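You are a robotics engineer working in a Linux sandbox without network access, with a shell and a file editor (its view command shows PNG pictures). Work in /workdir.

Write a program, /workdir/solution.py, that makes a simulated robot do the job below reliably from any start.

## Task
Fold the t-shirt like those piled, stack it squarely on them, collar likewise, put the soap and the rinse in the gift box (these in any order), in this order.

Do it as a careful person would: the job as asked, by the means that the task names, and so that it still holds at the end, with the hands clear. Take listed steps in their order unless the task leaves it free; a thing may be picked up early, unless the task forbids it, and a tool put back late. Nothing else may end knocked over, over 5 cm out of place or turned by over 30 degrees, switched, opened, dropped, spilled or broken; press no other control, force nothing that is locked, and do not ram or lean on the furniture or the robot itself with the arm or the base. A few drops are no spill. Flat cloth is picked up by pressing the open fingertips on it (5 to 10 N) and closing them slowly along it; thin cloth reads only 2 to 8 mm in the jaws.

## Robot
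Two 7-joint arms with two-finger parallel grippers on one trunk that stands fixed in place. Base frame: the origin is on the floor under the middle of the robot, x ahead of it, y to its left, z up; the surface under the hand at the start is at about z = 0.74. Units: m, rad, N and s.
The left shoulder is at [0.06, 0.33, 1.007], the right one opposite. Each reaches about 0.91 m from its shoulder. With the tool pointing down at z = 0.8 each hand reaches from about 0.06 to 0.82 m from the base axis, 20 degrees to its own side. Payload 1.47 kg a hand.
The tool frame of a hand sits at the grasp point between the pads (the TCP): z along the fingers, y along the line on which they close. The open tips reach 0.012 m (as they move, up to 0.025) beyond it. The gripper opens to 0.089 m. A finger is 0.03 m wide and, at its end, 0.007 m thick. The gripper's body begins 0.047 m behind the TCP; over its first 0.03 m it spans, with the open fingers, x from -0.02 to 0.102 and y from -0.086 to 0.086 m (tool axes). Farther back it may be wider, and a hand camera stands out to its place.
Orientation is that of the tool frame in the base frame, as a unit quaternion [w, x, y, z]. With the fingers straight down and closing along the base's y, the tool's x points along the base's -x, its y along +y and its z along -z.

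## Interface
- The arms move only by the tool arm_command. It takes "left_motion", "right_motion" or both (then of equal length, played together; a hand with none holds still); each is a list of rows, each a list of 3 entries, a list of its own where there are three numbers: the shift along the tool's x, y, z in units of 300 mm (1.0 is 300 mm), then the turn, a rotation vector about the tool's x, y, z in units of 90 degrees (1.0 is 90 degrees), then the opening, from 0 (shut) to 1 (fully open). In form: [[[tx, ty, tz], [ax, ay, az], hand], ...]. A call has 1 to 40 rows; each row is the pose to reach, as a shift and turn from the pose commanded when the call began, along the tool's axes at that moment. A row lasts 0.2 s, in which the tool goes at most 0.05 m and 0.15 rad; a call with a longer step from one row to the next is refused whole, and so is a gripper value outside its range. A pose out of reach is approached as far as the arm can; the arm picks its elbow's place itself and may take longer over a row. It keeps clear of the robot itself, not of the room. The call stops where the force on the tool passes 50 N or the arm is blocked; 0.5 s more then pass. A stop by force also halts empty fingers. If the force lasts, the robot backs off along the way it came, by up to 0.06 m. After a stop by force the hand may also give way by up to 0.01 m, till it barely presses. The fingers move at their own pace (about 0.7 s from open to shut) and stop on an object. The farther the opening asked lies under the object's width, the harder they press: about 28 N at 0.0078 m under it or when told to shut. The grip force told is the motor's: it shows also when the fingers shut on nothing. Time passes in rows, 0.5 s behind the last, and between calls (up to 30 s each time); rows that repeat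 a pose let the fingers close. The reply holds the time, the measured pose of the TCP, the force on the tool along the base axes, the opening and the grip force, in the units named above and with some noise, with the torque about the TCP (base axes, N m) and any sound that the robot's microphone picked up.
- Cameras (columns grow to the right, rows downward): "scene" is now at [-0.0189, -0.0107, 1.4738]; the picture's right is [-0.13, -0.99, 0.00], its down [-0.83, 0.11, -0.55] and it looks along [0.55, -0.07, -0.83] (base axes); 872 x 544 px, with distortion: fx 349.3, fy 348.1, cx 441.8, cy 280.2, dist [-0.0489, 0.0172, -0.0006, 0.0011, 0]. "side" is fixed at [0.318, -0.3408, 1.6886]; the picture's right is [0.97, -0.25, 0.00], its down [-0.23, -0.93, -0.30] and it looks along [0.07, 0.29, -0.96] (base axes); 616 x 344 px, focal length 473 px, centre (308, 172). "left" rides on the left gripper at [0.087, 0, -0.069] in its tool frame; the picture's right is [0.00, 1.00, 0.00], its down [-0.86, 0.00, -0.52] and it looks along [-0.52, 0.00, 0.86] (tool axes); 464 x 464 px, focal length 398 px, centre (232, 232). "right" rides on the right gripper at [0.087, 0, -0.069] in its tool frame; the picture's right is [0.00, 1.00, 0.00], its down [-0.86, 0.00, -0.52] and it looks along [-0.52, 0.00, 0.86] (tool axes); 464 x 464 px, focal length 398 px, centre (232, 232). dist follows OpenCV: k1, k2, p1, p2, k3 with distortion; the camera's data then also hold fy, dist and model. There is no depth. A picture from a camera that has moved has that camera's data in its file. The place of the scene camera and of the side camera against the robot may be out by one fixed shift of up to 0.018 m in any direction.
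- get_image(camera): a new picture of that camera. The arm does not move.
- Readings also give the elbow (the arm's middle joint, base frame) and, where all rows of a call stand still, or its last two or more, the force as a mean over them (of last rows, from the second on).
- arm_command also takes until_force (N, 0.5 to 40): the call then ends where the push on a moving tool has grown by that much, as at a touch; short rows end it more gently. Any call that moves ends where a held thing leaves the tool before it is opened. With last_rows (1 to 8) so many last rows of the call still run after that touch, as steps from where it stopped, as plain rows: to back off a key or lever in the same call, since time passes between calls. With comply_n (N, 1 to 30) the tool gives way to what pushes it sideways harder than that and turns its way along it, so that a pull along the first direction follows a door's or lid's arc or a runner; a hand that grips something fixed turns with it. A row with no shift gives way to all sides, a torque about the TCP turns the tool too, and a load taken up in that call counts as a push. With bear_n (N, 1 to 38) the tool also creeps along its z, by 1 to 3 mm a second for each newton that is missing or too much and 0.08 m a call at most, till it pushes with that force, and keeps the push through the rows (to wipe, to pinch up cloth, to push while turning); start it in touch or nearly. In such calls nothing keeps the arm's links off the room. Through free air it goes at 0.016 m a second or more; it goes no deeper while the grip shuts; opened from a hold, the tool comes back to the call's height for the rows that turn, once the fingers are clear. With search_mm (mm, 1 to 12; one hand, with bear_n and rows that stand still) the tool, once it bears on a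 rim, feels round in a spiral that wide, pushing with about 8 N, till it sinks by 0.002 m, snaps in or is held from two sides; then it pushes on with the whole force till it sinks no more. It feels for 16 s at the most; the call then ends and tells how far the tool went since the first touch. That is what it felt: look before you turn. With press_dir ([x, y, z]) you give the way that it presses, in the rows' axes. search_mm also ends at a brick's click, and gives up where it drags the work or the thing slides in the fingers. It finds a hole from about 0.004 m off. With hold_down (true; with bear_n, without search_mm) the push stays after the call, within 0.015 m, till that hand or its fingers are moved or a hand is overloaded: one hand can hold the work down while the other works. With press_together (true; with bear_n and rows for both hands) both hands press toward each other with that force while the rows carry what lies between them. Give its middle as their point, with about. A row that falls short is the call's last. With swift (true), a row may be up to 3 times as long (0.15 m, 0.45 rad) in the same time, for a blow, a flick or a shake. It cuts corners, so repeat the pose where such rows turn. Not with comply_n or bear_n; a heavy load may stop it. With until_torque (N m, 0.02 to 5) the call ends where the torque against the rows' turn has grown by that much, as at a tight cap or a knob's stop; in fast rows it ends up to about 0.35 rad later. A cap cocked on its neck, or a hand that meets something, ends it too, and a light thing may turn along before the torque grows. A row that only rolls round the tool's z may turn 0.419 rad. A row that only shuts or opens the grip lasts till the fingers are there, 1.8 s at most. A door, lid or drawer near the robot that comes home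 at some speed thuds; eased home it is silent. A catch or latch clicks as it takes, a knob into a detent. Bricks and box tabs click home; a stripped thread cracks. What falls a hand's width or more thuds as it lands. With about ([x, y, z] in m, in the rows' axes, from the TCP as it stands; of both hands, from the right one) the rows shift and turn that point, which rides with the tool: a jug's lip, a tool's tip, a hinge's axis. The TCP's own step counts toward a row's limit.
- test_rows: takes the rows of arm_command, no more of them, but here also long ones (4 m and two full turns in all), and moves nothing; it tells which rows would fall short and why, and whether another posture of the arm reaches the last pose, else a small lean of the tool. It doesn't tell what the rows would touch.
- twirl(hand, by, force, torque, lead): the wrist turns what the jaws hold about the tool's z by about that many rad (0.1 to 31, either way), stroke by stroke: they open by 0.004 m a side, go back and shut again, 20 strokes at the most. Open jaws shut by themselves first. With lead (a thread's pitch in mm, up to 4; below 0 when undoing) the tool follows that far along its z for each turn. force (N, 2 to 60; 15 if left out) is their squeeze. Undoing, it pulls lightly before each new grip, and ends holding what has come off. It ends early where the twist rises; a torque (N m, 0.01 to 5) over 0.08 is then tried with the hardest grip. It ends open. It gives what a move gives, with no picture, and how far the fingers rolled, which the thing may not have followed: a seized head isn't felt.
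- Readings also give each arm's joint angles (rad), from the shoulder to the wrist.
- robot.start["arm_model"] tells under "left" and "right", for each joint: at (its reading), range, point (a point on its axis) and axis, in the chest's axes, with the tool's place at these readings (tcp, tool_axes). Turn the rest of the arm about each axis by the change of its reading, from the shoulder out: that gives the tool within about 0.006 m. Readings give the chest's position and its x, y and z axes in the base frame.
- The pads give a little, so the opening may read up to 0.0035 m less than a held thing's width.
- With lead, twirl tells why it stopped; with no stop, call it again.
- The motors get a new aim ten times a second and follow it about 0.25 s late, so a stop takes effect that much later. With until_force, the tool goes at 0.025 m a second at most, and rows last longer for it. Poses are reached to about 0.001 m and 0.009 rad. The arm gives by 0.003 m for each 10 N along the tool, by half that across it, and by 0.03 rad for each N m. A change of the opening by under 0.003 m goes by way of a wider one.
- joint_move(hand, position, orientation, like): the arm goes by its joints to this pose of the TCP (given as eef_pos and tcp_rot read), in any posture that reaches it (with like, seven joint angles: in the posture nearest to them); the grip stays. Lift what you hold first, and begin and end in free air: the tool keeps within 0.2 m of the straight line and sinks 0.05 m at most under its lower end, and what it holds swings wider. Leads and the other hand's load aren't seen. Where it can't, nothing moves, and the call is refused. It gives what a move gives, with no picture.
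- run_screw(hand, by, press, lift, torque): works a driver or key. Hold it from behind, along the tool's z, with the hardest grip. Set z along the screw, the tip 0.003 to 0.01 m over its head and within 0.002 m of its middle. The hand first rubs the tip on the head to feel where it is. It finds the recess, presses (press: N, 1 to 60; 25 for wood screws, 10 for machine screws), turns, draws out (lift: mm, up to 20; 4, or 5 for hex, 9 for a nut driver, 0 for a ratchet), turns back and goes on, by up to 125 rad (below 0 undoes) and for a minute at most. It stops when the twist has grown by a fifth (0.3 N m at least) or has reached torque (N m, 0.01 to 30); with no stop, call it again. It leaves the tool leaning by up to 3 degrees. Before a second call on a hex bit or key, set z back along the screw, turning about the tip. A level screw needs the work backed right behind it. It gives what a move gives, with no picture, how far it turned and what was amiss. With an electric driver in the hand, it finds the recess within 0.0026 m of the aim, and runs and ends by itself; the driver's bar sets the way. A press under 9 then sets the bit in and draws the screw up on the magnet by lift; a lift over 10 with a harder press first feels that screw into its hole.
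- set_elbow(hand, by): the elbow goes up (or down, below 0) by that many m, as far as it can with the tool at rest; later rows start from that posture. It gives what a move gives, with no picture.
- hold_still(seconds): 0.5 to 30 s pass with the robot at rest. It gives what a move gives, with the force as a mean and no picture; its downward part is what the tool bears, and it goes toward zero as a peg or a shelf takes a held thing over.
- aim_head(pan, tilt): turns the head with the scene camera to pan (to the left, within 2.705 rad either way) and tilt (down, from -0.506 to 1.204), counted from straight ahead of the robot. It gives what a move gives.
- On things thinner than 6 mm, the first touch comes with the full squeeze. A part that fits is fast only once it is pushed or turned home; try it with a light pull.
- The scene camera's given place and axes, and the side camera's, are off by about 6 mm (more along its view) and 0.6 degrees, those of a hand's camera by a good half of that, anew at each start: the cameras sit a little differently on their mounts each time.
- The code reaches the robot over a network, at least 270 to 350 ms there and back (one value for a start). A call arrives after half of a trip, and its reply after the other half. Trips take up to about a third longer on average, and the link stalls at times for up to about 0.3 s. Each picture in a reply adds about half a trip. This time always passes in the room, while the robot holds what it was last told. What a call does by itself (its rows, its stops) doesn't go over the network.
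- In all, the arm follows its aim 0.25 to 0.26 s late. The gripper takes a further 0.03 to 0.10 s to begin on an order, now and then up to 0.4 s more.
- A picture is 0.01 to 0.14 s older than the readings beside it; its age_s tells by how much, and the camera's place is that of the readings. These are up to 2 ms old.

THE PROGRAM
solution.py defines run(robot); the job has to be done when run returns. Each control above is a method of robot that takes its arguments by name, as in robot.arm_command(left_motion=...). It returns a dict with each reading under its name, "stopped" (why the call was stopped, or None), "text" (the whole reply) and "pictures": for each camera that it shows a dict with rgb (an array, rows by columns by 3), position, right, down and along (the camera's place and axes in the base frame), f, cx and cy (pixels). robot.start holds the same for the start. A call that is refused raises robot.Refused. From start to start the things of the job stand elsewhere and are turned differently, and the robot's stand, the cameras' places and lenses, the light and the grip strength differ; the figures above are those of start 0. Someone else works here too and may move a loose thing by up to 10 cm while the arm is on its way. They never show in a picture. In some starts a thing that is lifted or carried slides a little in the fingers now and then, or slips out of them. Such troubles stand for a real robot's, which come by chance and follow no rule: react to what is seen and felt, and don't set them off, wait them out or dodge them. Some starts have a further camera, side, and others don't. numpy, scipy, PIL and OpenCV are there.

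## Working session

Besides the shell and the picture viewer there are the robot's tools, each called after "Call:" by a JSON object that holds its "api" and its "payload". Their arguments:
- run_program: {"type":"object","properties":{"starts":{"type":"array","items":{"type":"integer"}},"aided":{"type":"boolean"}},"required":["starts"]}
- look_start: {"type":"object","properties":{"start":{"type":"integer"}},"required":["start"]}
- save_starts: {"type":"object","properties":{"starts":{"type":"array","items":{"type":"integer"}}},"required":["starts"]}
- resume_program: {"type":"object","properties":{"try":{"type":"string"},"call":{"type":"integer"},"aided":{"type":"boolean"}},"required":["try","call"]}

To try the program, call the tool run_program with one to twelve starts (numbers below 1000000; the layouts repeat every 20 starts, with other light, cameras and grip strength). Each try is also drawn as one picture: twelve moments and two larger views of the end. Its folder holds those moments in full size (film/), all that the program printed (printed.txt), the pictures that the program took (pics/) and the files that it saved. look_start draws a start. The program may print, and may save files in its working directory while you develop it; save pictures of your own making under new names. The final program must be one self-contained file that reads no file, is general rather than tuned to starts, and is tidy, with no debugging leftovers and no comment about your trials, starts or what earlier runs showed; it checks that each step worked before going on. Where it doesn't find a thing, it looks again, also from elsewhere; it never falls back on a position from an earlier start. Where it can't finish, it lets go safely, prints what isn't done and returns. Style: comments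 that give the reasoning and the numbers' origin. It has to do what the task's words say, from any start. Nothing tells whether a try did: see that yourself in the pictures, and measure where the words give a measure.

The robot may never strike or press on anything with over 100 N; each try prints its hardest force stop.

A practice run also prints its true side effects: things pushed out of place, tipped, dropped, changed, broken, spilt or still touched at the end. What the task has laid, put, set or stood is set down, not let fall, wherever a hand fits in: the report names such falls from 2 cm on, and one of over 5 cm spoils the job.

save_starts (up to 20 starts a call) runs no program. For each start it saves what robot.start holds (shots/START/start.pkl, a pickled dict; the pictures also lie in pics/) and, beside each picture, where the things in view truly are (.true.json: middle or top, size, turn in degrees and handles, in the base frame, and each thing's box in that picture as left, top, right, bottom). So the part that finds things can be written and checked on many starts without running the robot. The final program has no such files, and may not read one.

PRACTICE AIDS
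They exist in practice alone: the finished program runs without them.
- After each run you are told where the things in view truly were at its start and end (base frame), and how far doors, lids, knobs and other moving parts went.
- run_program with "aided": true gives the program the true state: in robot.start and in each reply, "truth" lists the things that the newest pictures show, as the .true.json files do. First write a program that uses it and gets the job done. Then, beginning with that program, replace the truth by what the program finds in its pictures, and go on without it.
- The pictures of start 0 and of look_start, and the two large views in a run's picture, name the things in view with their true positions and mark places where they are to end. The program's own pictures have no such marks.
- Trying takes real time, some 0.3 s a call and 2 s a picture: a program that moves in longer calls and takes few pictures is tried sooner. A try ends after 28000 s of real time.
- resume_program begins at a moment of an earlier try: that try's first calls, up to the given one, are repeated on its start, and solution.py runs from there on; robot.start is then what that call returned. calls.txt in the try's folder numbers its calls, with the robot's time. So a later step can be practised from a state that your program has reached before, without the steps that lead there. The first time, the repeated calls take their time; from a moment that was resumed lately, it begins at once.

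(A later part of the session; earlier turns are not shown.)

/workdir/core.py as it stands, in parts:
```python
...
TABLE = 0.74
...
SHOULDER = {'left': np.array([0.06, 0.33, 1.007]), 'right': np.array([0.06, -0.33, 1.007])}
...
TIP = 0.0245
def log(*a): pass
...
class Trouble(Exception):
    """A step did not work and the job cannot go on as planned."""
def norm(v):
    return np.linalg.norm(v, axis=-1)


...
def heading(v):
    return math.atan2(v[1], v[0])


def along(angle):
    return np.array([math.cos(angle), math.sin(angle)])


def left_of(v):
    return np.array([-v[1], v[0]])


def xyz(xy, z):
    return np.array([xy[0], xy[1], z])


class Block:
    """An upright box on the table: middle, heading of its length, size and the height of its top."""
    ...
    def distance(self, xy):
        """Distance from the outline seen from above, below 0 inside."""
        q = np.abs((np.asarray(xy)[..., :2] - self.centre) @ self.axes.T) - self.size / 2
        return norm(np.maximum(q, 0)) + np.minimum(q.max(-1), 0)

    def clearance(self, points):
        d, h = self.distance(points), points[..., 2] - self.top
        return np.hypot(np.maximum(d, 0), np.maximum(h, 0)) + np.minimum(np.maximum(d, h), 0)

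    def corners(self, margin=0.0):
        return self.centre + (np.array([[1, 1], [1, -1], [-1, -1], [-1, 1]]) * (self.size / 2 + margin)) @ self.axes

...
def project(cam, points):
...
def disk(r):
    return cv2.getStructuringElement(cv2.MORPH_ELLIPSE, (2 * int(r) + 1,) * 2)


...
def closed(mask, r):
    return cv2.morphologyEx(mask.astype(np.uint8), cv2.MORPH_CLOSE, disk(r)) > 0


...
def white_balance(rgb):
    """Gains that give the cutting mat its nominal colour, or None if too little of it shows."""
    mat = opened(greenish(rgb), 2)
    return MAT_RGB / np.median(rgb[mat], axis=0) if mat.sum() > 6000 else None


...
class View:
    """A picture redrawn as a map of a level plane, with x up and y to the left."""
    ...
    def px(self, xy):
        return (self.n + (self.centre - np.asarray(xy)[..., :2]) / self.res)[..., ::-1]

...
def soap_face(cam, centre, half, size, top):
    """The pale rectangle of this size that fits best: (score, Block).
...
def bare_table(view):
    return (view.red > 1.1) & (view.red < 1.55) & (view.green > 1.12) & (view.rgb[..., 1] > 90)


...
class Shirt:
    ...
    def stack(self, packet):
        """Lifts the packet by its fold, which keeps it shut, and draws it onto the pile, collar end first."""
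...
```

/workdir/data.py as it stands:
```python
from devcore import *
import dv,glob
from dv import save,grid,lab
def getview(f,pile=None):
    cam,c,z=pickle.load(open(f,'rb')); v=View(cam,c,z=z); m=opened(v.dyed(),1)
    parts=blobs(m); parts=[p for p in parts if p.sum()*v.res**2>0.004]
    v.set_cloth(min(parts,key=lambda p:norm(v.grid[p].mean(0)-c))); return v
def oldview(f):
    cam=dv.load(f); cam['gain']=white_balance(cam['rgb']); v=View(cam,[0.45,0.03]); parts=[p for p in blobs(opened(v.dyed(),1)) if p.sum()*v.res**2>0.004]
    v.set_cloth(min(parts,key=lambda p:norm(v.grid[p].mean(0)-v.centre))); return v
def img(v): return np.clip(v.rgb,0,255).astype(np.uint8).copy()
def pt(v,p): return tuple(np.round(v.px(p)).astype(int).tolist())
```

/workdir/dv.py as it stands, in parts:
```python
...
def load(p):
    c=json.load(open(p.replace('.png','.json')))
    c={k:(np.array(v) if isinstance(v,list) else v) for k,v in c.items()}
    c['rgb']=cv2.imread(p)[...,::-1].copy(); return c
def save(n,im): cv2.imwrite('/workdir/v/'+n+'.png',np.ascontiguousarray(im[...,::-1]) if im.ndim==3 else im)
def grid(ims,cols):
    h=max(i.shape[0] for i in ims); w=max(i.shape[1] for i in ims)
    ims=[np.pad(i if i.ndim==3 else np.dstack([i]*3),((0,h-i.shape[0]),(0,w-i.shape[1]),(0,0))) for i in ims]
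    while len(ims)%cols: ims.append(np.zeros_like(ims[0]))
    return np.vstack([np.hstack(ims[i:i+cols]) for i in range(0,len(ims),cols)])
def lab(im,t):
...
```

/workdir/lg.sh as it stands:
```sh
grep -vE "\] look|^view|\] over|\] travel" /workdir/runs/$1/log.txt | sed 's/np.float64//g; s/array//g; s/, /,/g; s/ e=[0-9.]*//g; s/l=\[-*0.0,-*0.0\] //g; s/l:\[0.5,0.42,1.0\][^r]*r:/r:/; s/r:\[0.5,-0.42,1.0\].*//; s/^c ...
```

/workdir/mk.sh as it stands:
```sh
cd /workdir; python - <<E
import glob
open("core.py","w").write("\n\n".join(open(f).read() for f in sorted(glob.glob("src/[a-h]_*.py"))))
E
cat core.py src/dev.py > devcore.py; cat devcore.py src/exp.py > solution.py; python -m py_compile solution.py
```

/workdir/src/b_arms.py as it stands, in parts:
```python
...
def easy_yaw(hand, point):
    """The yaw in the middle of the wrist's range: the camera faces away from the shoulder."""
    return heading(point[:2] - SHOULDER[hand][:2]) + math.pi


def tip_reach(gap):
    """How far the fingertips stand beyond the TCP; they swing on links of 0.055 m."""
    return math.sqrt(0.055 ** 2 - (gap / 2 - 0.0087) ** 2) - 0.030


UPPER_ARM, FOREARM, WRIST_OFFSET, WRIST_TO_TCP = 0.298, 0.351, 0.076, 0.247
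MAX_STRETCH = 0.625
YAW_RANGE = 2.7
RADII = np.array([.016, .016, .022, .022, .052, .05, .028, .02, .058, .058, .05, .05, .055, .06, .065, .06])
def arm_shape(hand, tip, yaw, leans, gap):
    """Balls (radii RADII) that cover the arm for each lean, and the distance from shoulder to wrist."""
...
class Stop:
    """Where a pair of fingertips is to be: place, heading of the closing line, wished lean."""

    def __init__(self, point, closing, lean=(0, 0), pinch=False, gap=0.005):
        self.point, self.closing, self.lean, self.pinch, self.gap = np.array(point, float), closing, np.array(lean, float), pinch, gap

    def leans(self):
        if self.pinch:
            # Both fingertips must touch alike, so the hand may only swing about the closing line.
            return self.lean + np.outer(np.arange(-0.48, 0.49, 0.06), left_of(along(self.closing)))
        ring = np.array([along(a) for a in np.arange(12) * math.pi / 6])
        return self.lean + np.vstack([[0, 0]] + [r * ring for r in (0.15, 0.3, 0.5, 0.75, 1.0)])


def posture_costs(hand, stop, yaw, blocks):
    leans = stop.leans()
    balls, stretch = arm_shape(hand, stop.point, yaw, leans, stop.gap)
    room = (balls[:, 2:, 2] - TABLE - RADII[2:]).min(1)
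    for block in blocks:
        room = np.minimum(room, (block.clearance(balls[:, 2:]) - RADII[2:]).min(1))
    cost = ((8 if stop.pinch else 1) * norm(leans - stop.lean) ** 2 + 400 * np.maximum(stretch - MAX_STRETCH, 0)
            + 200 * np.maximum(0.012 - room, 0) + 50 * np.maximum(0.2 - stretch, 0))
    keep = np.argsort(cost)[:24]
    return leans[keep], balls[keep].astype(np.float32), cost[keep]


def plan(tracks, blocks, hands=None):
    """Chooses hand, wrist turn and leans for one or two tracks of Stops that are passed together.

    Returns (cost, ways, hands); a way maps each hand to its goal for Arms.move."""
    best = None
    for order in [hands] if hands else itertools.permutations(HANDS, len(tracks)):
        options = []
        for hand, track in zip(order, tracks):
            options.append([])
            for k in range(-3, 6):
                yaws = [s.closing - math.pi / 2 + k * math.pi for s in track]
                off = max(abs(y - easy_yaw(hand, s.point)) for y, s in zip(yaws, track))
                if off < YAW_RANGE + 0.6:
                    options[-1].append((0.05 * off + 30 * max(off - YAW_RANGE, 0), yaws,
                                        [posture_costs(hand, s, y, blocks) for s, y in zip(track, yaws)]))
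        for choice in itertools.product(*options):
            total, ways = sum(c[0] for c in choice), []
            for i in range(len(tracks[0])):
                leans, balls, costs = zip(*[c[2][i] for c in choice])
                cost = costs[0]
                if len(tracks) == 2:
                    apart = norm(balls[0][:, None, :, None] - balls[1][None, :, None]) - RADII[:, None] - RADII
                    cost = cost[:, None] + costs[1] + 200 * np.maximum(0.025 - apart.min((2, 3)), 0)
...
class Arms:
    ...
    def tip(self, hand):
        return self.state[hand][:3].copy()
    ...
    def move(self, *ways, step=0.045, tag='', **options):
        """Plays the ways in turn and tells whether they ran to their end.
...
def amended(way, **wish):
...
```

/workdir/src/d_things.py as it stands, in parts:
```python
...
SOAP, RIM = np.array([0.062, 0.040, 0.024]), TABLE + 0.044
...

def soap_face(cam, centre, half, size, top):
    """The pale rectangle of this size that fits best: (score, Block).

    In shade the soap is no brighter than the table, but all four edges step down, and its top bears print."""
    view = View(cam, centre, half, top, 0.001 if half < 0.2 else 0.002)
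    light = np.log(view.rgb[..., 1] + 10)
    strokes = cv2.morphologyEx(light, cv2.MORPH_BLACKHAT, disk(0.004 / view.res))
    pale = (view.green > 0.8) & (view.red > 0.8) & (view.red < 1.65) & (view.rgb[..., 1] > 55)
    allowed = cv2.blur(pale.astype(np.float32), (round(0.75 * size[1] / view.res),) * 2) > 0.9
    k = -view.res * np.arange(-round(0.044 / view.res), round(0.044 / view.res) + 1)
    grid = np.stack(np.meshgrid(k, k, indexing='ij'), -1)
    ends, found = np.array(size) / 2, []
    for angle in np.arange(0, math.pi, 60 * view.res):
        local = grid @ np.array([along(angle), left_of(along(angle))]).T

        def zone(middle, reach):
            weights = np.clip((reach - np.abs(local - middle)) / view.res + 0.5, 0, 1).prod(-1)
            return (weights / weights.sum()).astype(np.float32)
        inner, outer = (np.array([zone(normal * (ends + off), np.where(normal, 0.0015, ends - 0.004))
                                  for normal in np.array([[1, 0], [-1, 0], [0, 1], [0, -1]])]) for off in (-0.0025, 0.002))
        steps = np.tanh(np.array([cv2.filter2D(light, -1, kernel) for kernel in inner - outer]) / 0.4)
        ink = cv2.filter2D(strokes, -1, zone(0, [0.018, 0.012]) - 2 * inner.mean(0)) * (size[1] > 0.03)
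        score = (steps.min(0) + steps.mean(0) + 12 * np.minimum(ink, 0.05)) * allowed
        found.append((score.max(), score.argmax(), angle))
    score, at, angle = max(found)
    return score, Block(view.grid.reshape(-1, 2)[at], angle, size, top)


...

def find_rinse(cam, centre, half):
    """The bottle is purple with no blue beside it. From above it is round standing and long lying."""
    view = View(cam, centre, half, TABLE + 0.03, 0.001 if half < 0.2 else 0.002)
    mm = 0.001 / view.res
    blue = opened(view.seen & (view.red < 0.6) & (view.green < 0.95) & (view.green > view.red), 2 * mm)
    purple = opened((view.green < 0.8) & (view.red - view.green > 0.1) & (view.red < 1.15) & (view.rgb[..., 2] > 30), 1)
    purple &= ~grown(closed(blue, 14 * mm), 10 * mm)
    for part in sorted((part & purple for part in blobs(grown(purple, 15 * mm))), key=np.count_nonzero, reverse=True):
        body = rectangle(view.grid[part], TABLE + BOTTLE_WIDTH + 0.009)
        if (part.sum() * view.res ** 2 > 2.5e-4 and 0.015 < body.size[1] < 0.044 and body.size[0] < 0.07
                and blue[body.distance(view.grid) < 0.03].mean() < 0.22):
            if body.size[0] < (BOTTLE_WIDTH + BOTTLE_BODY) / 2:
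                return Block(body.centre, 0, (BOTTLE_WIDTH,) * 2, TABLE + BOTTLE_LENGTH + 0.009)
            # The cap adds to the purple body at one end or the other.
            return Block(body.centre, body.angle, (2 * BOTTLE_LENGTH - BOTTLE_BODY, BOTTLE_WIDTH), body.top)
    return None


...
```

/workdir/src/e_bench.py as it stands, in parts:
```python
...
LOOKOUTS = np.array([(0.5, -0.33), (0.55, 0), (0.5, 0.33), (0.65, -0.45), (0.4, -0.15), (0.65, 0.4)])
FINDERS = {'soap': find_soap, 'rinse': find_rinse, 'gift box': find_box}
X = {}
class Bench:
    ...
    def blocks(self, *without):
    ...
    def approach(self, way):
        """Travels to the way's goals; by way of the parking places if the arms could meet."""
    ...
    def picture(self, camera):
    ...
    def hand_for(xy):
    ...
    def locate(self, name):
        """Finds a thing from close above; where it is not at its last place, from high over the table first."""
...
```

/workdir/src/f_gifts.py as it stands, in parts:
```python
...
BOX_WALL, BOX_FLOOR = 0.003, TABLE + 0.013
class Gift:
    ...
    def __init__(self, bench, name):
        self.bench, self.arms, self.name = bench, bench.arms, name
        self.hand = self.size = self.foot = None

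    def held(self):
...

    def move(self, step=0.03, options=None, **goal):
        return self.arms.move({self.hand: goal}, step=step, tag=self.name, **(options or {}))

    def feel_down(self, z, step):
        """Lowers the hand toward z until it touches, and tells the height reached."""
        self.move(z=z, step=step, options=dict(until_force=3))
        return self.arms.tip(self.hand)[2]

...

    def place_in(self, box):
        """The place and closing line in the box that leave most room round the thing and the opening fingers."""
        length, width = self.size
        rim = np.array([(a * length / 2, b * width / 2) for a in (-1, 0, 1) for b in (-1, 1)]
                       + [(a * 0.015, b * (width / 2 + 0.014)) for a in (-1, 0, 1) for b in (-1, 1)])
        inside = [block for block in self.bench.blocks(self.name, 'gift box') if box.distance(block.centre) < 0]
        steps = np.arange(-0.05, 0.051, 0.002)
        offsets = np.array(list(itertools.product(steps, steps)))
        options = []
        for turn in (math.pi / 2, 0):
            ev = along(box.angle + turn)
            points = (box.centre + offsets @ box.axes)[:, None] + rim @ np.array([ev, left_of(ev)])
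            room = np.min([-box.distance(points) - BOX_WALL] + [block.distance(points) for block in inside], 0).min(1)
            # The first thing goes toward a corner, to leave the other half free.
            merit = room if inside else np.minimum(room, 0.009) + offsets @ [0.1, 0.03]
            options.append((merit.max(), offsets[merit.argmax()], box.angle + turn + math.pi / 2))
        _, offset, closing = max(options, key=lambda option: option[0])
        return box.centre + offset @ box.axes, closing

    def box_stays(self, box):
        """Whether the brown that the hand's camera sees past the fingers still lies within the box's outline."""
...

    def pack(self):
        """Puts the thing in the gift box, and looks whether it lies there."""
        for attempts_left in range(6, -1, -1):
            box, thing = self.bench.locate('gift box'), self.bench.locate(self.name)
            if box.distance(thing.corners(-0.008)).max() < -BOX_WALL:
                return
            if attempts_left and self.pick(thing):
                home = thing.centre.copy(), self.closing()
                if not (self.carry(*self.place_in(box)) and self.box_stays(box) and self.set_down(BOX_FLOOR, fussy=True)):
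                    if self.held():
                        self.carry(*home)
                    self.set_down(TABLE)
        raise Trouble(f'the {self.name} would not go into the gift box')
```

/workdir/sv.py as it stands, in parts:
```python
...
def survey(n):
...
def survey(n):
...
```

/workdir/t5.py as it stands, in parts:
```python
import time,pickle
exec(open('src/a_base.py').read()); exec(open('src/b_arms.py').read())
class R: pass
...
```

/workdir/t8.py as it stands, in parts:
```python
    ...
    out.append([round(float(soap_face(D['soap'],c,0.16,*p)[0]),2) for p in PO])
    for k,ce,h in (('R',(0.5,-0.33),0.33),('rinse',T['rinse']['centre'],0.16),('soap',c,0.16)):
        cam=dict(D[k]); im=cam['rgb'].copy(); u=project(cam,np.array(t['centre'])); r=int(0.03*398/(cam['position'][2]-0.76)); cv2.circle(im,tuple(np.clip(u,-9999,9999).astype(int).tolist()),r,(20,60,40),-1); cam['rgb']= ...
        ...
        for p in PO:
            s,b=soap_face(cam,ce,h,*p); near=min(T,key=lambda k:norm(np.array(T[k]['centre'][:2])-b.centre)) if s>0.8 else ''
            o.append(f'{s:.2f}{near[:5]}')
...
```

```bash
cd /workdir; sed -i "s/near=min(T,key=/near=min([k for k in T if 'centre' in T[k]],key=/" t8.py; time python t8.py | tail -20
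```

```text
0 [2.34, 1.37, 1.3] ['1.15soap', '0.89tie-d', '1.08soap'] ['0.90soap', '0.93soap', '0.73'] ['1.17soap', '1.37soap', '1.30soap']
1 [2.32, 1.69, 1.69] ['0.81soap', '0.91soap', '1.01soap'] ['0.92soap', '1.04rinse', '1.08soap'] ['1.31soap', '1.69soap', '1.69soap']
2 [2.44, 1.21, 1.34] ['0.95tie-d', '1.07rinse', '1.23rinse'] ['1.04rinse', '1.38rinse', '1.41rinse'] ['0.92soap', '1.04soap', '1.21rinse']
3 [2.54, 1.22, 1.21] ['1.14tie-d', '0.90tie-d', '1.04tie-d'] ['1.06rinse', '1.19rinse', '0.88rinse'] ['0.90soap', '1.13soap', '1.21soap']
4 [2.4, 1.26, 1.28] ['1.17soap', '1.13rinse', '1.09rinse'] ['1.06rinse', '0.99rinse', '1.25rinse'] ['1.08soap', '0.82rinse', '1.00tie-d']
5 [2.55, 1.37, 1.34] ['0.96rinse', '0.92rinse', '1.12rinse'] ['0.85soap', '0.98rinse', '1.16rinse'] ['0.92rinse', '1.37rinse', '1.34soap']
6 [2.3, 1.47, 1.75] ['1.07rinse', '0.94tie-d', '1.19tie-d'] ['1.06soap', '1.01rinse', '0.84soap'] ['1.63soap', '1.47soap', '1.75soap']
7 [2.29, 1.08, 0.9] ['1.07tie-d', '1.04tie-d', '1.21soap'] ['1.08soap', '1.56soap', '1.60soap'] ['0.98rinse', '1.08soap', '0.90rinse']
8 [2.32, 1.05, 1.0] ['1.34rinse', '1.08rinse', '1.22tie-d'] ['0.99rinse', '1.22rinse', '1.23rinse'] ['0.92rinse', '0.93soap', '0.99soap']
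9 [2.25, 1.51, 1.2] ['0.96tie-d', '1.03tie-d', '1.18tie-d'] ['0.95soap', '1.18soap', '1.19soap'] ['0.96rinse', '1.51rinse', '1.20rinse']
10 [2.38, 1.53, 1.16] ['1.21tie-d', '1.13rinse', '1.23rinse'] ['1.01rinse', '1.50rinse', '1.26rinse'] ['1.29rinse', '1.53rinse', '1.10rinse']
11 [2.33, 1.33, 1.41] ['0.92tie-d', '0.89soap', '0.97soap'] ['0.92rinse', '1.46rinse', '1.46soap'] ['0.85rinse', '1.33rinse', '1.41soap']
12 [2.1, 1.1, 1.22] ['1.08soap', '0.88soap', '1.07soap'] ['0.99rinse', '1.07soap', '1.01soap'] ['1.15soap', '1.10soap', '1.22soap']
13 [2.38, 1.41, 1.75] ['1.09tie-d', '1.05rinse', '1.08soap'] ['1.04soap', '1.63rinse', '1.77rinse'] ['1.87rinse', '1.41rinse', '1.75rinse']
14 [2.37, 1.4, 1.7] ['0.86tie-d', '0.98soap', '1.19tie-d'] ['0.89soap', '1.00soap', '0.87rinse'] ['0.94rinse', '1.40rinse', '1.70rinse']
15 [2.48, 1.41, 1.34] ['1.18tie-d', '1.05rinse', '1.01tie-d'] ['0.86rinse', '1.07rinse', '1.16rinse'] ['1.35rinse', '1.41rinse', '1.10rinse']
16 [2.22, 1.42, 1.37] ['1.03tie-d', '1.04tie-d', '1.44tie-d'] ['1.43soap', '1.06soap', '1.21soap'] ['1.30soap', '1.42soap', '1.37soap']
17 [2.13, 1.38, 1.8] ['1.19tie-d', '1.12tie-d', '1.17tie-d'] ['0.99soap', '1.40soap', '1.37soap'] ['0.98soap', '1.38rinse', '1.80rinse']
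18 [2.39, 1.03, 1.02] ['0.79', '0.91tie-d', '1.05tie-d'] ['1.01rinse', '1.23rinse', '1.12rinse'] ['1.10rinse', '0.90rinse', '0.99rinse']
19 [2.36, 1.01, 1.05] ['1.02rinse', '0.88rinse', '1.05rinse'] ['0.72', '1.74soap', '1.76soap'] ['1.15soap', '1.01soap', '1.05soap']
real	3m39.876s
user	3m39.593s
sys	0m0.583s
```

```bash
cd /workdir; cat > t9.py <<'E'
from sv import *
PO=[((0.062,0.04),0.77),((0.062,0.024),0.784),((0.04,0.024),0.805)]
ims=[]
def show(cam,b,s,t):
    v=View(cam,b.centre,0.06,b.top,0.0007); im=img(v); m=b.distance(v.grid)<-0.003
    cv2.polylines(im,[np.round(v.px(b.corners())).astype(np.int32)],True,(255,0,0),1)
    ims.append(lab(im,f'{t} {s:.2f} {np.median(v.red[m]):.2f} {np.median(v.green[m]):.2f}'))
for n in ('069','072'):
    c=dv.load(f'runs/009_start232/pics/{n}_right.png'); c['gain']=white_balance(dv.load('runs/009_start232/pics/080_right.png')['rgb'])
    s,b=soap_face(c,(0.39,-0.39),0.16 if n=='069' else 0.33,*PO[2]); show(c,b,s,'T')
for n in range(20):
    D,T,p=survey(n); t=T['soap']; c=np.array(t['centre'][:2])
    s,b=soap_face(D['soap'],c,0.05,*PO[0]); show(D['soap'],b,s,f'T{n}')
    if n in (1,6,13,14,17,10,9,11,7,19):
      for k,ce,h in (('soap',c,0.16),) if n not in (7,19) else (('rinse',T['rinse']['centre'],0.16),):
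        cam=dict(D[k]); im=cam['rgb'].copy(); u=project(cam,np.array(t['centre'])); r=int(0.03*398/(cam['position'][2]-0.76)); cv2.circle(im,tuple(np.clip(u,-9999,9999).astype(int).tolist()),r,(20,60,40),-1); cam['rgb']=im
        s,b=soap_face(cam,ce,h,*PO[2 if n not in (9,10) else 1]); show(cam,b,s,f'F{n}')
save('a',grid(ims,8))
E
python t9.py
```

```text
(no output)
```

View /workdir/v/a.png

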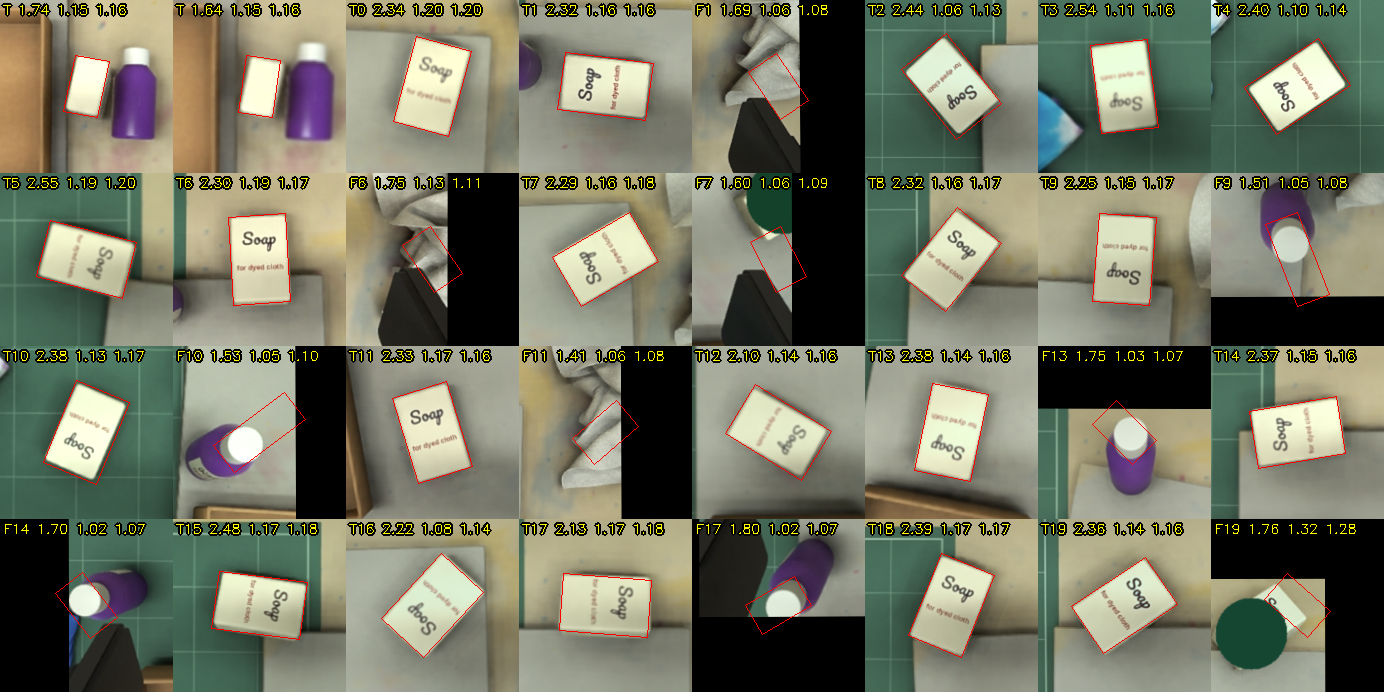

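```bash
cd /workdir; python - <<'E'
s=open('src/d_things.py').read()
s=s.replace('''    pale = (view.green > 0.8) & (view.red > 0.8) & (view.red < 1.65) & (view.rgb[..., 1] > 55)
    allowed = cv2.blur(pale.astype(np.float32), (round(0.75 * size[1] / view.res),) * 2) > 0.9
''','''    cream = (np.abs(view.green - 1.17) < 0.075) & (np.abs(view.red - 1.15) < 0.14) & (view.rgb[..., 1] > 55)
    flaws = (~cream + 12 * ~view.seen).astype(np.float32)
''')
s=s.replace('''        score = (steps.min(0) + steps.mean(0) + 12 * np.minimum(ink, 0.05)) * allowed
''','''        odd = np.maximum(cv2.filter2D(flaws, -1, inner.mean(0)), cv2.filter2D(12 * np.float32(~view.seen), -1, outer.mean(0)))
        score = steps.min(0) + steps.mean(0) + 12 * np.minimum(ink, 0.05) - 2 * np.maximum(odd - 0.25, 0)
''').replace("    flaws = (~cream + 12 * ~view.seen).astype(np.float32)\n","    flaws = np.float32(~cream)\n")
open('src/d_things.py','w').write(s)
t=open('t8.py').read()
t=t.replace("    for k,ce,h in (('R'","    out.append([round(float(soap_face(D[k],(0.5,-0.33),0.33,*PO[0])[0]),2) for k in ('R',)]+[np.round(norm(soap_face(D['R'],(0.5,-0.33),0.33,*PO[0])[1].centre-c),3)])\n    for k,ce,h in (('R'")
t=t.replace("for n in range(20):","for n in range(int(sys.argv[1]),20,2):").replace("from sv import *","from sv import *\nimport sys\ncv2.setNumThreads(1)")
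open('t8.py','w').write(t)
E
sh mk.sh; (python t8.py 0 > /tmp/o0 & python t8.py 1 > /tmp/o1; wait); cat /tmp/o0; tail -10 /tmp/o1
```

```text
069 [(np.float32(0.4922409), Block([0.405, -0.392],65.3,[0.062, 0.04],0.770)), (np.float32(0.7369842), Block([0.405, -0.377],168.4,[0.062, 0.024],0.784)), (np.float32(1.74212), Block([0.411, -0.379],168.4,[0.04, 0.024],0.805))]
072 [(np.float32(0.5415651), Block([0.294, -0.234],0.0,[0.062, 0.04],0.770)), (np.float32(0.7371396), Block([0.402, -0.376],165.0,[0.062, 0.024],0.784)), (np.float32(1.6378253), Block([0.412, -0.378],171.9,[0.04, 0.024],0.805))]
075 [(np.float32(0.60043854), Block([0.376, -0.412],89.4,[0.062, 0.04],0.770)), (np.float32(0.6519629), Block([0.4, -0.38],178.8,[0.062, 0.024],0.784)), (np.float32(1.6723351), Block([0.412, -0.378],165.0,[0.04, 0.024],0.805))]
0 [2.34, 0.82, 0.81] [2.15, np.float64(0.003)] ['0.58', '0.59', '0.46'] ['0.48', '0.67', '0.48'] ['0.89soap', '0.71', '0.64']
2 [2.21, 1.21, 1.34] [2.27, np.float64(0.005)] ['0.54', '0.57', '0.60'] ['0.48', '0.46', '0.39'] ['0.02', '0.32', '0.12']
4 [2.4, 1.26, 1.28] [2.5, np.float64(0.004)] ['0.46', '0.44', '0.39'] ['0.21', '0.46', '0.36'] ['0.27', '0.44', '0.36']
6 [2.3, 0.96, 0.96] [1.66, np.float64(0.004)] ['0.47', '0.42', '0.38'] ['0.39', '0.44', '0.14'] ['0.99soap', '0.29', '0.48']
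8 [2.32, 1.05, 1.0] [2.12, np.float64(0.01)] ['0.96rinse', '0.78', '0.70'] ['0.86rinse', '0.60', '0.49'] ['0.51', '0.38', '0.19']
10 [2.38, 1.19, 1.16] [2.42, np.float64(0.007)] ['0.77', '0.61', '0.43'] ['0.66', '0.62', '0.52'] ['0.86rinse', '1.04rinse', '0.58']
12 [2.1, 0.84, 0.8] [2.06, np.float64(0.002)] ['0.60', '0.50', '0.53'] ['0.51', '0.59', '0.42'] ['0.71', '0.79', '0.70']
14 [2.37, 0.97, 0.91] [2.22, np.float64(0.008)] ['0.67', '0.56', '0.48'] ['0.47', '0.60', '0.64'] ['0.58', '0.46', '0.39']
16 [2.22, 0.77, 0.85] [2.1, np.float64(0.01)] ['0.73', '0.68', '0.54'] ['0.69', '0.47', '0.49'] ['0.56', '0.42', '0.43']
18 [2.39, 1.03, 1.02] [2.03, np.float64(0.002)] ['0.73', '0.43', '0.42'] ['0.60', '0.50', '0.53'] ['0.50', '0.27', '0.36']
1 [2.32, 0.98, 0.96] [2.29, np.float64(0.004)] ['0.55', '0.59', '0.53'] ['0.37', '0.57', '0.58'] ['0.95soap', '0.54', '0.56']
3 [2.54, 1.22, 1.19] [2.44, np.float64(0.006)] ['0.57', '0.49', '0.43'] ['0.80rinse', '0.54', '0.49'] ['0.41', '0.58', '0.48']
5 [2.55, 1.16, 1.23] [1.96, np.float64(0.003)] ['0.37', '0.44', '0.42'] ['0.83rinse', '0.48', '0.75'] ['0.83rinse', '0.48', '0.47']
7 [2.29, 0.83, 0.89] [2.26, np.float64(0.003)] ['0.74', '0.49', '0.54'] ['0.33', '0.38', '0.42'] ['0.63', '0.44', '0.76']
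9 [2.25, 1.07, 0.92] [1.45, np.float64(0.002)] ['0.70', '0.62', '0.45'] ['0.20', '0.32', '0.23'] ['0.63', '1.07rinse', '0.49']
11 [2.33, 0.87, 0.95] [2.15, np.float64(0.006)] ['0.39', '0.41', '0.42'] ['0.87rinse', '0.59', '0.83rinse'] ['0.33', '0.36', '0.57']
13 [2.38, 0.87, 0.84] [2.2, np.float64(0.002)] ['0.59', '0.82soap', '0.60'] ['0.84rinse', '0.76', '0.75'] ['0.61', '0.66', '0.60']
15 [2.09, 1.12, 1.34] [2.02, np.float64(0.001)] ['0.61', '0.58', '0.39'] ['0.94rinse', '0.78', '0.87rinse'] ['0.67', '0.48', '0.47']
17 [2.13, 0.83, 0.85] [1.67, np.float64(0.006)] ['0.66', '0.48', '0.43'] ['0.33', '0.45', '0.42'] ['0.91rinse', '0.45', '0.55']
19 [2.36, 0.87, 0.95] [1.35, np.float64(0.002)] ['0.80rinse', '0.50', '0.43'] ['0.09', '0.26', '0.24'] ['0.72', '0.40', '0.40']
```

```bash
cd /workdir; python - <<'E'
s=open('src/d_things.py').read()
a=s.index('def soap_face'); b=s.index('def find_rinse')
s=s[:a]+'''def soap_face(cam, centre, half, size, height):
    """The cream rectangle of this size that fits best: (score, Block).

    In shade the soap is no brighter than the table, but all four edges step down, and its top bears print."""
    view = View(cam, centre, half, TABLE + 0.006 + height, 0.001 if half < 0.2 else 0.002)
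    light = np.log(view.rgb[..., 1] + 10)
    strokes = cv2.morphologyEx(light, cv2.MORPH_BLACKHAT, disk(0.004 / view.res))
    pale = (view.green > 0.8) & (view.red > 0.8) & (view.red < 1.65) & (view.rgb[..., 1] > 55)
    cream = (np.abs(view.green - 1.17) < 0.075) & (np.abs(view.red - 1.15) < 0.14)
    flaws = np.float32(0.6 * ~cream + 3 * ~pale)
    k = -view.res * np.arange(-round(0.044 / view.res), round(0.044 / view.res) + 1)
    grid = np.stack(np.meshgrid(k, k, indexing='ij'), -1)
    ends, found = np.array(size) / 2, []
    for angle in np.arange(0, math.pi, 60 * view.res):
        local = grid @ np.array([along(angle), left_of(along(angle))]).T

        def zone(middle, reach):
            weights = np.clip((reach - np.abs(local - middle)) / view.res + 0.5, 0, 1).prod(-1)
            return (weights / weights.sum()).astype(np.float32)
        inner, outer = (np.array([zone(normal * (ends + off), np.where(normal, 0.0015, ends - 0.004))
                                  for normal in np.array([[1, 0], [-1, 0], [0, 1], [0, -1]])]) for off in (-0.0025, 0.002))
        steps = np.tanh(np.array([cv2.filter2D(light, -1, kernel) for kernel in inner - outer]) / 0.4)
        ink = cv2.filter2D(strokes, -1, zone(0, [0.018, 0.012]) - 2 * inner.mean(0)) * (size[1] > 0.03)
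        # The edge of the picture or of a finger is no edge of the soap.
        unseen = cv2.filter2D(np.float32(~view.seen), -1, outer.mean(0))
        score = (steps.min(0) + steps.mean(0) + 12 * np.minimum(ink, 0.05)
                 - cv2.filter2D(flaws, -1, zone(0, ends - 0.002)) - 12 * np.maximum(unseen - 0.02, 0))
        found.append((score.max(), score.argmax(), angle))
    score, at, angle = max(found)
    return score, Block(view.grid.reshape(-1, 2)[at], angle, size, view.z)


def find_soap(cam, centre, half):
    """The bar lies flat as a rule, but after a slip it may stand on its side or its end."""
    score, soap = 1.15, None
    for up in (2, 1, 0):
        if score < 1.8:
            score, soap = max((score, soap), soap_face(cam, centre, half, np.delete(SOAP, up), SOAP[up]), key=lambda match: match[0])
    return soap


'''+s[b:]
open('src/d_things.py','w').write(s)
t=open('t8.py').read()
t=t.replace("PO=[((0.062,0.04),0.77),((0.062,0.024),0.784),((0.04,0.024),0.805)]","PO=[((0.062,0.04),0.024),((0.062,0.024),0.04),((0.04,0.024),0.062)]")
open('t8.py','w').write(t)
E
sh mk.sh; (python t8.py 0 > /tmp/o0 & python t8.py 1 > /tmp/o1; wait); cat /tmp/o0; tail -10 /tmp/o1
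cat > t9.py <<'E'
from data import *
for d in sorted(glob.glob('runs/009_*')):
    L=[l for l in open(d+'/log.txt') if l.startswith('located soap')][-1]; c=eval(L[L.index('['):L.index(']')+1])
    fs=sorted(glob.glob(d+'/pics/*_right.png')); g=None; best=None
    for f in fs:
        cam=dv.load(f); w=white_balance(cam['rgb']); g=w if w is not None else g; cam['gain']=g
        if norm(cam['position'][:2]-c)<0.03: best=cam
    print(d,c,soap_face(best,c,0.08,(0.062,0.04),0.024))
E
python t9.py
```

```text
069 [(np.float32(0.42519206), Block([0.426, -0.371],178.8,[0.062, 0.04],0.770)), (np.float32(0.7247068), Block([0.404, -0.377],168.4,[0.062, 0.024],0.786)), (np.float32(1.7189368), Block([0.411, -0.379],168.4,[0.04, 0.024],0.808))]
072 [(np.float32(0.48149967), Block([0.272, -0.206],103.1,[0.062, 0.04],0.770)), (np.float32(0.7046701), Block([0.404, -0.376],165.0,[0.062, 0.024],0.786)), (np.float32(1.6224048), Block([0.41, -0.38],165.0,[0.04, 0.024],0.808))]
075 [(np.float32(0.57456815), Block([0.29, -0.236],144.4,[0.062, 0.04],0.770)), (np.float32(0.6188644), Block([0.4, -0.38],178.8,[0.062, 0.024],0.786)), (np.float32(1.6716349), Block([0.412, -0.378],165.0,[0.04, 0.024],0.808))]
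0 [2.33, 0.87, 0.8] [2.15, np.float64(0.003)] ['0.58', '0.58', '0.47'] ['0.47', '0.64', '0.49'] ['0.89soap', '0.87soap', '0.64']
2 [2.27, 1.11, 1.28] [2.22, np.float64(0.005)] ['0.36', '0.46', '0.51'] ['0.32', '0.42', '0.39'] ['0.08', '0.05', '0.04']
4 [2.36, 1.17, 1.19] [2.44, np.float64(0.004)] ['0.46', '0.46', '0.33'] ['0.37', '0.33', '0.36'] ['0.18', '0.26', '0.26']
6 [2.25, 0.93, 0.92] [1.63, np.float64(0.004)] ['0.34', '0.42', '0.40'] ['0.49', '0.71', '0.15'] ['0.73', '0.20', '0.46']
8 [2.29, 1.01, 0.94] [2.11, np.float64(0.01)] ['0.54', '0.67', '0.63'] ['0.55', '0.64', '0.45'] ['0.32', '0.22', '0.21']
10 [2.37, 1.14, 1.13] [2.42, np.float64(0.006)] ['0.64', '0.48', '0.41'] ['0.39', '0.38', '0.36'] ['0.51', '0.86rinse', '0.66']
12 [2.1, 0.82, 0.79] [2.06, np.float64(0.002)] ['0.45', '0.38', '0.38'] ['0.30', '0.37', '0.33'] ['0.34', '0.71', '0.66']
14 [2.36, 0.95, 0.86] [2.22, np.float64(0.008)] ['0.54', '0.54', '0.45'] ['0.32', '0.48', '0.43'] ['0.47', '0.40', '0.37']
16 [2.22, 0.78, 0.85] [2.09, np.float64(0.01)] ['0.46', '0.43', '0.47'] ['0.54', '0.30', '0.33'] ['0.43', '0.36', '0.38']
18 [2.36, 1.01, 0.99] [2.02, np.float64(0.002)] ['0.35', '0.37', '0.37'] ['0.34', '0.43', '0.43'] ['0.38', '0.24', '0.31']
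1 [2.27, 0.89, 0.89] [2.23, np.float64(0.004)] ['0.46', '0.51', '0.44'] ['0.17', '0.47', '0.53'] ['0.59', '0.49', '0.62']
3 [2.54, 1.22, 1.18] [2.44, np.float64(0.006)] ['0.44', '0.45', '0.42'] ['0.70', '0.44', '0.53'] ['0.40', '0.52', '0.49']
5 [2.54, 1.15, 1.18] [1.96, np.float64(0.003)] ['0.37', '0.41', '0.38'] ['0.37', '0.45', '0.61'] ['0.41', '0.47', '0.45']
7 [2.27, 0.82, 0.86] [2.25, np.float64(0.003)] ['0.48', '0.39', '0.45'] ['0.26', '0.20', '0.21'] ['0.56', '0.43', '0.58']
9 [2.23, 0.86, 0.91] [1.45, np.float64(0.002)] ['0.48', '0.56', '0.56'] ['0.51', '0.34', '0.23'] ['0.52', '0.64', '0.65']
11 [2.3, 0.84, 0.9] [2.13, np.float64(0.006)] ['0.39', '0.40', '0.42'] ['0.63', '0.51', '0.66'] ['0.30', '0.46', '0.41']
13 [2.37, 0.86, 0.83] [2.18, np.float64(0.002)] ['0.44', '0.69', '0.49'] ['0.42', '0.72', '0.71'] ['0.52', '0.56', '0.71']
15 [2.19, 1.07, 1.29] [2.0, np.float64(0.003)] ['0.37', '0.43', '0.33'] ['0.49', '0.56', '0.86rinse'] ['0.50', '0.75', '0.45']
17 [2.12, 0.79, 0.85] [1.66, np.float64(0.006)] ['0.36', '0.44', '0.36'] ['0.22', '0.47', '0.19'] ['0.39', '0.35', '0.53']
19 [2.31, 0.81, 0.87] [1.68, np.float64(0.004)] ['0.42', '0.52', '0.42'] ['0.10', '0.16', '0.39'] ['0.69', '0.25', '0.34']
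runs/009_start220 [0.3154, -0.3079] (np.float32(2.1894956), Block([0.3154, -0.3069],175.3,[0.062, 0.04],0.770))
runs/009_start221 [0.4042, -0.2576] (np.float32(2.2386656), Block([0.4042, -0.2576],0.0,[0.062, 0.04],0.770))
runs/009_start222 [0.402, -0.412] (np.float32(2.4997747), Block([0.402, -0.412],0.0,[0.062, 0.04],0.770))
runs/009_start224 [0.3915, -0.2896] (np.float32(2.4968543), Block([0.3915, -0.2896],0.0,[0.062, 0.04],0.770))
runs/009_start226 [0.3788, -0.2599] (np.float32(-0.06100893), Block([0.3658, -0.2679],89.4,[0.062, 0.04],0.770))
runs/009_start228 [0.2925, -0.3531] (np.float32(2.5190563), Block([0.2925, -0.3531],178.8,[0.062, 0.04],0.770))
runs/009_start229 [0.4097, -0.4031] (np.float32(2.529007), Block([0.4097, -0.4031],175.3,[0.062, 0.04],0.770))
runs/009_start231 [0.5042, -0.0976] (np.float32(2.5030289), Block([0.5042, -0.0976],10.3,[0.062, 0.04],0.770))
runs/009_start232 [0.537, -0.272] (np.float32(2.3154979), Block([0.537, -0.272],58.4,[0.062, 0.04],0.770))
runs/009_start234 [0.5162, -0.2673] (np.float32(2.4944668), Block([0.5162, -0.2673],89.4,[0.062, 0.04],0.770))
runs/009_start236 [0.5471, -0.33] (np.float32(2.5230176), Block([0.5501, -0.33],0.0,[0.062, 0.04],0.770))
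runs/009_start237 [0.441, -0.459] (np.float32(1.9592694), Block([0.441, -0.459],89.4,[0.062, 0.04],0.770))
```

```bash
cd /workdir; python - <<'E'
s=open('src/b_arms.py').read()
a=s.index('def posture_costs'); b=s.index('def plan(')
s=s[:a]+'''def strain(hand, tip, yaw, leans, gap, blocks):
    """The arm's balls for each lean, and a cost for being overstretched, cramped or too near to things."""
    balls, stretch = arm_shape(hand, tip, yaw, leans, gap)
    room = (balls[:, 2:, 2] - TABLE - RADII[2:]).min(1)
    for block in blocks:
        room = np.minimum(room, (block.clearance(balls[:, 2:]) - RADII[2:]).min(1))
    return balls, 400 * np.maximum(stretch - MAX_STRETCH, 0) + 50 * np.maximum(MIN_STRETCH - stretch, 0) + 200 * np.maximum(0.012 - room, 0)


def twist(hand, tip, yaw):
    off = abs(yaw - easy_yaw(hand, tip))
    return 0.05 * off + 30 * max(off - YAW_RANGE, 0)


def posture_costs(hand, stop, yaw, blocks):
    leans = stop.leans()
    balls, cost = strain(hand, stop.point, yaw, leans, stop.gap, blocks)
    cost += (8 if stop.pinch else 1) * norm(leans) ** 2
    keep = np.argsort(cost)[:24]
    return leans[keep], balls[keep].astype(np.float32), cost[keep]


'''+s[b:]
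s=s.replace("MAX_STRETCH = 0.625","MIN_STRETCH, MAX_STRETCH = 0.24, 0.625")
s=s.replace('''                off = max(abs(y - easy_yaw(hand, s.point)) for y, s in zip(yaws, track))
                if off < YAW_RANGE + 0.6:
                    options[-1].append((0.05 * off + 30 * max(off - YAW_RANGE, 0), yaws,
                                        [posture_costs(hand, s, y, blocks) for s, y in zip(track, yaws)]))''','''                cost = max(twist(hand, s.point, y) for s, y in zip(track, yaws))
                if cost < 20:
                    options[-1].append((cost, yaws, [posture_costs(hand, s, y, blocks) for s, y in zip(track, yaws)]))''')
s=s.replace('''    """Where a pair of fingertips is to be: place, heading of the closing line, wished lean."""

    def __init__(self, point, closing, lean=(0, 0), pinch=False, gap=0.005):
        self.point, self.closing, self.lean, self.pinch, self.gap = np.array(point, float), closing, np.array(lean, float), pinch, gap
''','''    """Where a pair of fingertips is to be, and the heading of their closing line."""

    def __init__(self, point, closing, pinch=False, gap=0.005):
        self.point, self.closing, self.pinch, self.gap = np.array(point, float), closing, pinch, gap
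''').replace("return self.lean + np.outer(","return np.outer(").replace("return self.lean + np.vstack(","return np.vstack(")
open('src/b_arms.py','w').write(s)

s=open('src/f_gifts.py').read()
a=s.index('    def feel_down'); b=s.index('    def place_in')
s=s[:a]+'''    def feel_down(self, near, lowest):
        """Lowers the hand until it touches, slowly from the height near on, and tells the height reached."""
        self.arms.move({self.hand: dict(z=near), 'step': 0.005}, {self.hand: dict(z=lowest), 'step': 0.0015}, until_force=2.5, tag='feel')
        return self.arms.tip(self.hand)[2]

    def withdraw(self, gap):
        self.move(gap=gap)
        self.move(z=TABLE + 0.14)

    def best_hold(self, thing, height):
        """The way to the thing, the opening, and the thing's size across and along the closing line."""
        others, holds = self.bench.blocks(self.name), [(thing.angle + math.pi / 2, thing.size, 0)]
        if self.name == 'soap':
            holds.append((thing.angle, thing.size[::-1], 0.6))
        elif thing.size[0] == thing.size[1]:
            holds = [(closing, thing.size, 0) for closing in np.arange(8) * math.pi / 8]
        options = []
        for (closing, size, extra), (slack, risk) in itertools.product(holds, ((0.022, 0), (0.013, 0.3))):
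            gap = size[1] + slack
            cost, ways, _ = plan([[Stop(xyz(thing.centre, height), closing, pinch=True, gap=gap)]], others, (self.hand,))
            fingers = Block(thing.centre, closing, (gap + 0.014, 0.03), height).corners()
            rim = np.vstack([np.linspace(*fingers[:2], 3), np.linspace(*fingers[2:], 3)])
            room = min(block.distance(rim).min() for block in others)
            options.append((cost + extra + risk + 100 * max(0.012 - room, 0), ways[0], gap, size))
        return min(options, key=lambda option: option[0])[1:]

    def pick(self):
        thing = self.bench.things[self.name]
        self.hand, tall = self.bench.hand_for(thing.centre), thing.top > TABLE + 0.06
        self.foot = 0.028 if tall else 0.004
        way, gap, self.size = self.best_hold(thing, TABLE + self.foot)
        self.bench.approach(amended(way, z=TABLE + 0.13, gap=gap))
        # Someone may have moved it while the hand was on its way.
        again = FINDERS[self.name](self.bench.picture(self.hand), thing.centre, 0.08)
        if again is None or norm(again.centre - thing.centre) > 0.014:
            log('moved', again)
            return False
        self.move(z=thing.top + 0.008)
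        # Flat things are gripped just above what they lie on, be it the table or a board.
        low = self.feel_down(*((TABLE + self.foot,) * 2 if tall else (TABLE + 0.012, TABLE - 0.008)))
        if low < thing.top - 0.012:
            self.move(z=low + (0 if tall else TIP - tip_reach(gap) + self.foot))
            self.move(gap=0)
            if self.held():
                return True
        self.withdraw(gap)
        return False

    def carry(self, xy, closing):
        """Takes the thing over xy without tilting it, as low as what lies on the way allows."""
        start, others = self.arms.state[self.hand].copy(), self.bench.blocks(self.name)
        path = np.linspace(start[:2], xy, 20)
        z = max([TABLE + 0.02] + [block.top for block in others if block.distance(path).min() < 0.055]) + 0.018 + self.foot
        goal = xyz(xy, TABLE + 0.01 + self.foot)

        def lean(yaw):
            return norm(start[4:6]) * along(heading(start[4:6]) + yaw - start[3])

        def cost(yaw):
            return twist(self.hand, goal, yaw) + strain(self.hand, goal, yaw, lean(yaw)[None], self.size[1], others)[1][0]
        yaws = np.linspace(start[3], min(closing + math.pi * np.arange(-3.5, 5), key=cost), 6)
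        swing = [{self.hand: dict(p=xyz(place, z), yaw=yaw, lean=lean(yaw))} for place, yaw in zip(np.linspace(start[:2], xy, 6), yaws)]
        arrived = self.arms.move(*swing, step=0.03, tag='carry')
        self.bench.things[self.name].centre = self.arms.tip(self.hand)[:2]
        return arrived and self.held()

    def set_down(self, ground, fussy=False):
        """Lowers the thing until it bears, and lets go; if fussy, not where it bears too high up."""
        rest, start = ground + self.foot, self.arms.tip(self.hand)[2]
        if self.held() and self.feel_down(rest + 0.008, rest - 0.025) > rest + 0.016 and fussy and self.held():
            self.move(z=start)
            return False
        self.withdraw(self.size[1] + 0.01)
        return True

    def free_place(self, *zones):
        """The spot of bare table nearest to the gift box that is out of the zones and leaves room for the hand."""
        view = self.bench.beside_box
        room = cv2.distanceTransform(np.pad(closed(bare_table(view), 5), 1).astype(np.uint8), cv2.DIST_L2, 5)[1:-1, 1:-1] * view.res
        spots = view.grid[::4, ::4][room[::4, ::4] > 0.05]
        spots = spots[np.abs(norm(spots - SHOULDER[self.bench.hand_for(view.centre)][:2]) - 0.47) < 0.18]
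        for block in self.bench.blocks(self.name) + list(zones):
            spots = spots[block.distance(spots) > 0.065]
        if not len(spots):
            return None
        other = self.bench.things['rinse' if self.name == 'soap' else 'soap']
        return spots[np.argmin(norm(spots - self.bench.things['gift box'].centre) + 10 * np.maximum(0.11 - other.distance(spots), 0))]

    def put_down_at(self, spot):
        if self.held():
            self.carry(spot, self.arms.state[self.hand][3] + math.pi / 2)
        self.set_down(TABLE)

    def put_aside(self, zone):
        """Takes the thing out of the zone that the shirt will sweep."""
        for _ in range(4):
            spot = self.free_place(zone)
            if spot is None or zone.distance(self.bench.things[self.name].centre) > 0.03:
                return
            if self.pick():
                self.put_down_at(spot)
            self.bench.locate(self.name)

'''+s[b:]
a=s.index('    def pack(self)')
s=s[:a]+'''    def packed(self):
        return self.bench.things['gift box'].distance(self.bench.things[self.name].corners(-0.008)).max() < -BOX_WALL

    def pack(self):
        """Tries once to put the thing in the gift box; if the box has moved or is in the way, it goes beside it."""
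        box, home, spot = self.bench.things['gift box'], self.bench.things[self.name].centre.copy(), self.free_place()
        self.attempts += 1
        if self.pick() and not (self.carry(*self.place_in(box)) and self.box_stays(box) and self.set_down(BOX_FLOOR, fussy=True)):
            self.put_down_at(home if spot is None else spot)


def fill_box(bench, gifts):
    """Packs until fresh pictures show all gifts in the box; one that failed twice lets the other go first."""
    for attempts_left in range(10, -1, -1):
        for name in FINDERS:
            bench.locate(name)
        missing = [gift for gift in gifts if not gift.packed()]
        if not missing:
            return
        if attempts_left:
            min(missing, key=lambda gift: gift.attempts // 2).pack()
    raise Trouble(' and '.join(gift.name for gift in missing) + ' would not go into the gift box')
'''
s=s.replace("self.hand = self.size = self.foot = None","self.hand = self.size = self.foot = None\n        self.attempts = 0")
s=s.replace('''    def move(self, step=0.03, options=None, **goal):
        return self.arms.move({self.hand: goal}, step=step, tag=self.name, **(options or {}))''','''    def move(self, **goal):
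        return self.arms.move({self.hand: goal}, step=0.03, tag=self.name)''')
open('src/f_gifts.py','w').write(s)

s=open('src/e_bench.py').read()
s=s.replace("FINDERS = {'soap': find_soap, 'rinse': find_rinse, 'gift box': find_box}","FINDERS = {'gift box': find_box, 'rinse': find_rinse, 'soap': find_soap}")
open('src/e_bench.py','w').write(s)
E
grep -n "lean=" src/g_shirt.py; grep -n "Stop(" src/*.py | grep -v "pinch=True" | head -20
```

```text
src/g_shirt.py:119:                    track.append(Stop(xyz(place, TABLE + rise * (path[0][2] - TABLE)), start + s * (end - start)))
src/g_shirt.py:120:                tracks.append(track + [Stop(p + xyz(side * span * along(goal), 0), end) for p in path[1:]])
src/g_shirt.py:251:                track.append(Stop(xyz(start + s * (finish - start), TABLE + height), heading(way)))
src/g_shirt.py:351:            track += [Stop(xyz(grip + source * reach * d, TABLE + reach * h), packet.angle) for d, h in ((0.08, 0.3), (0.4, 0.75), (0.7, 1.1))]
src/g_shirt.py:353:            track += [Stop(a + s * (b - a), packet.angle + s * turn) for s in (0, 0.5, 1)]
src/g_shirt.py:354:            track += [Stop(xyz(goal + target * reach * d, pile.top + 0.008 + reach * h), packet.angle + turn)
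```

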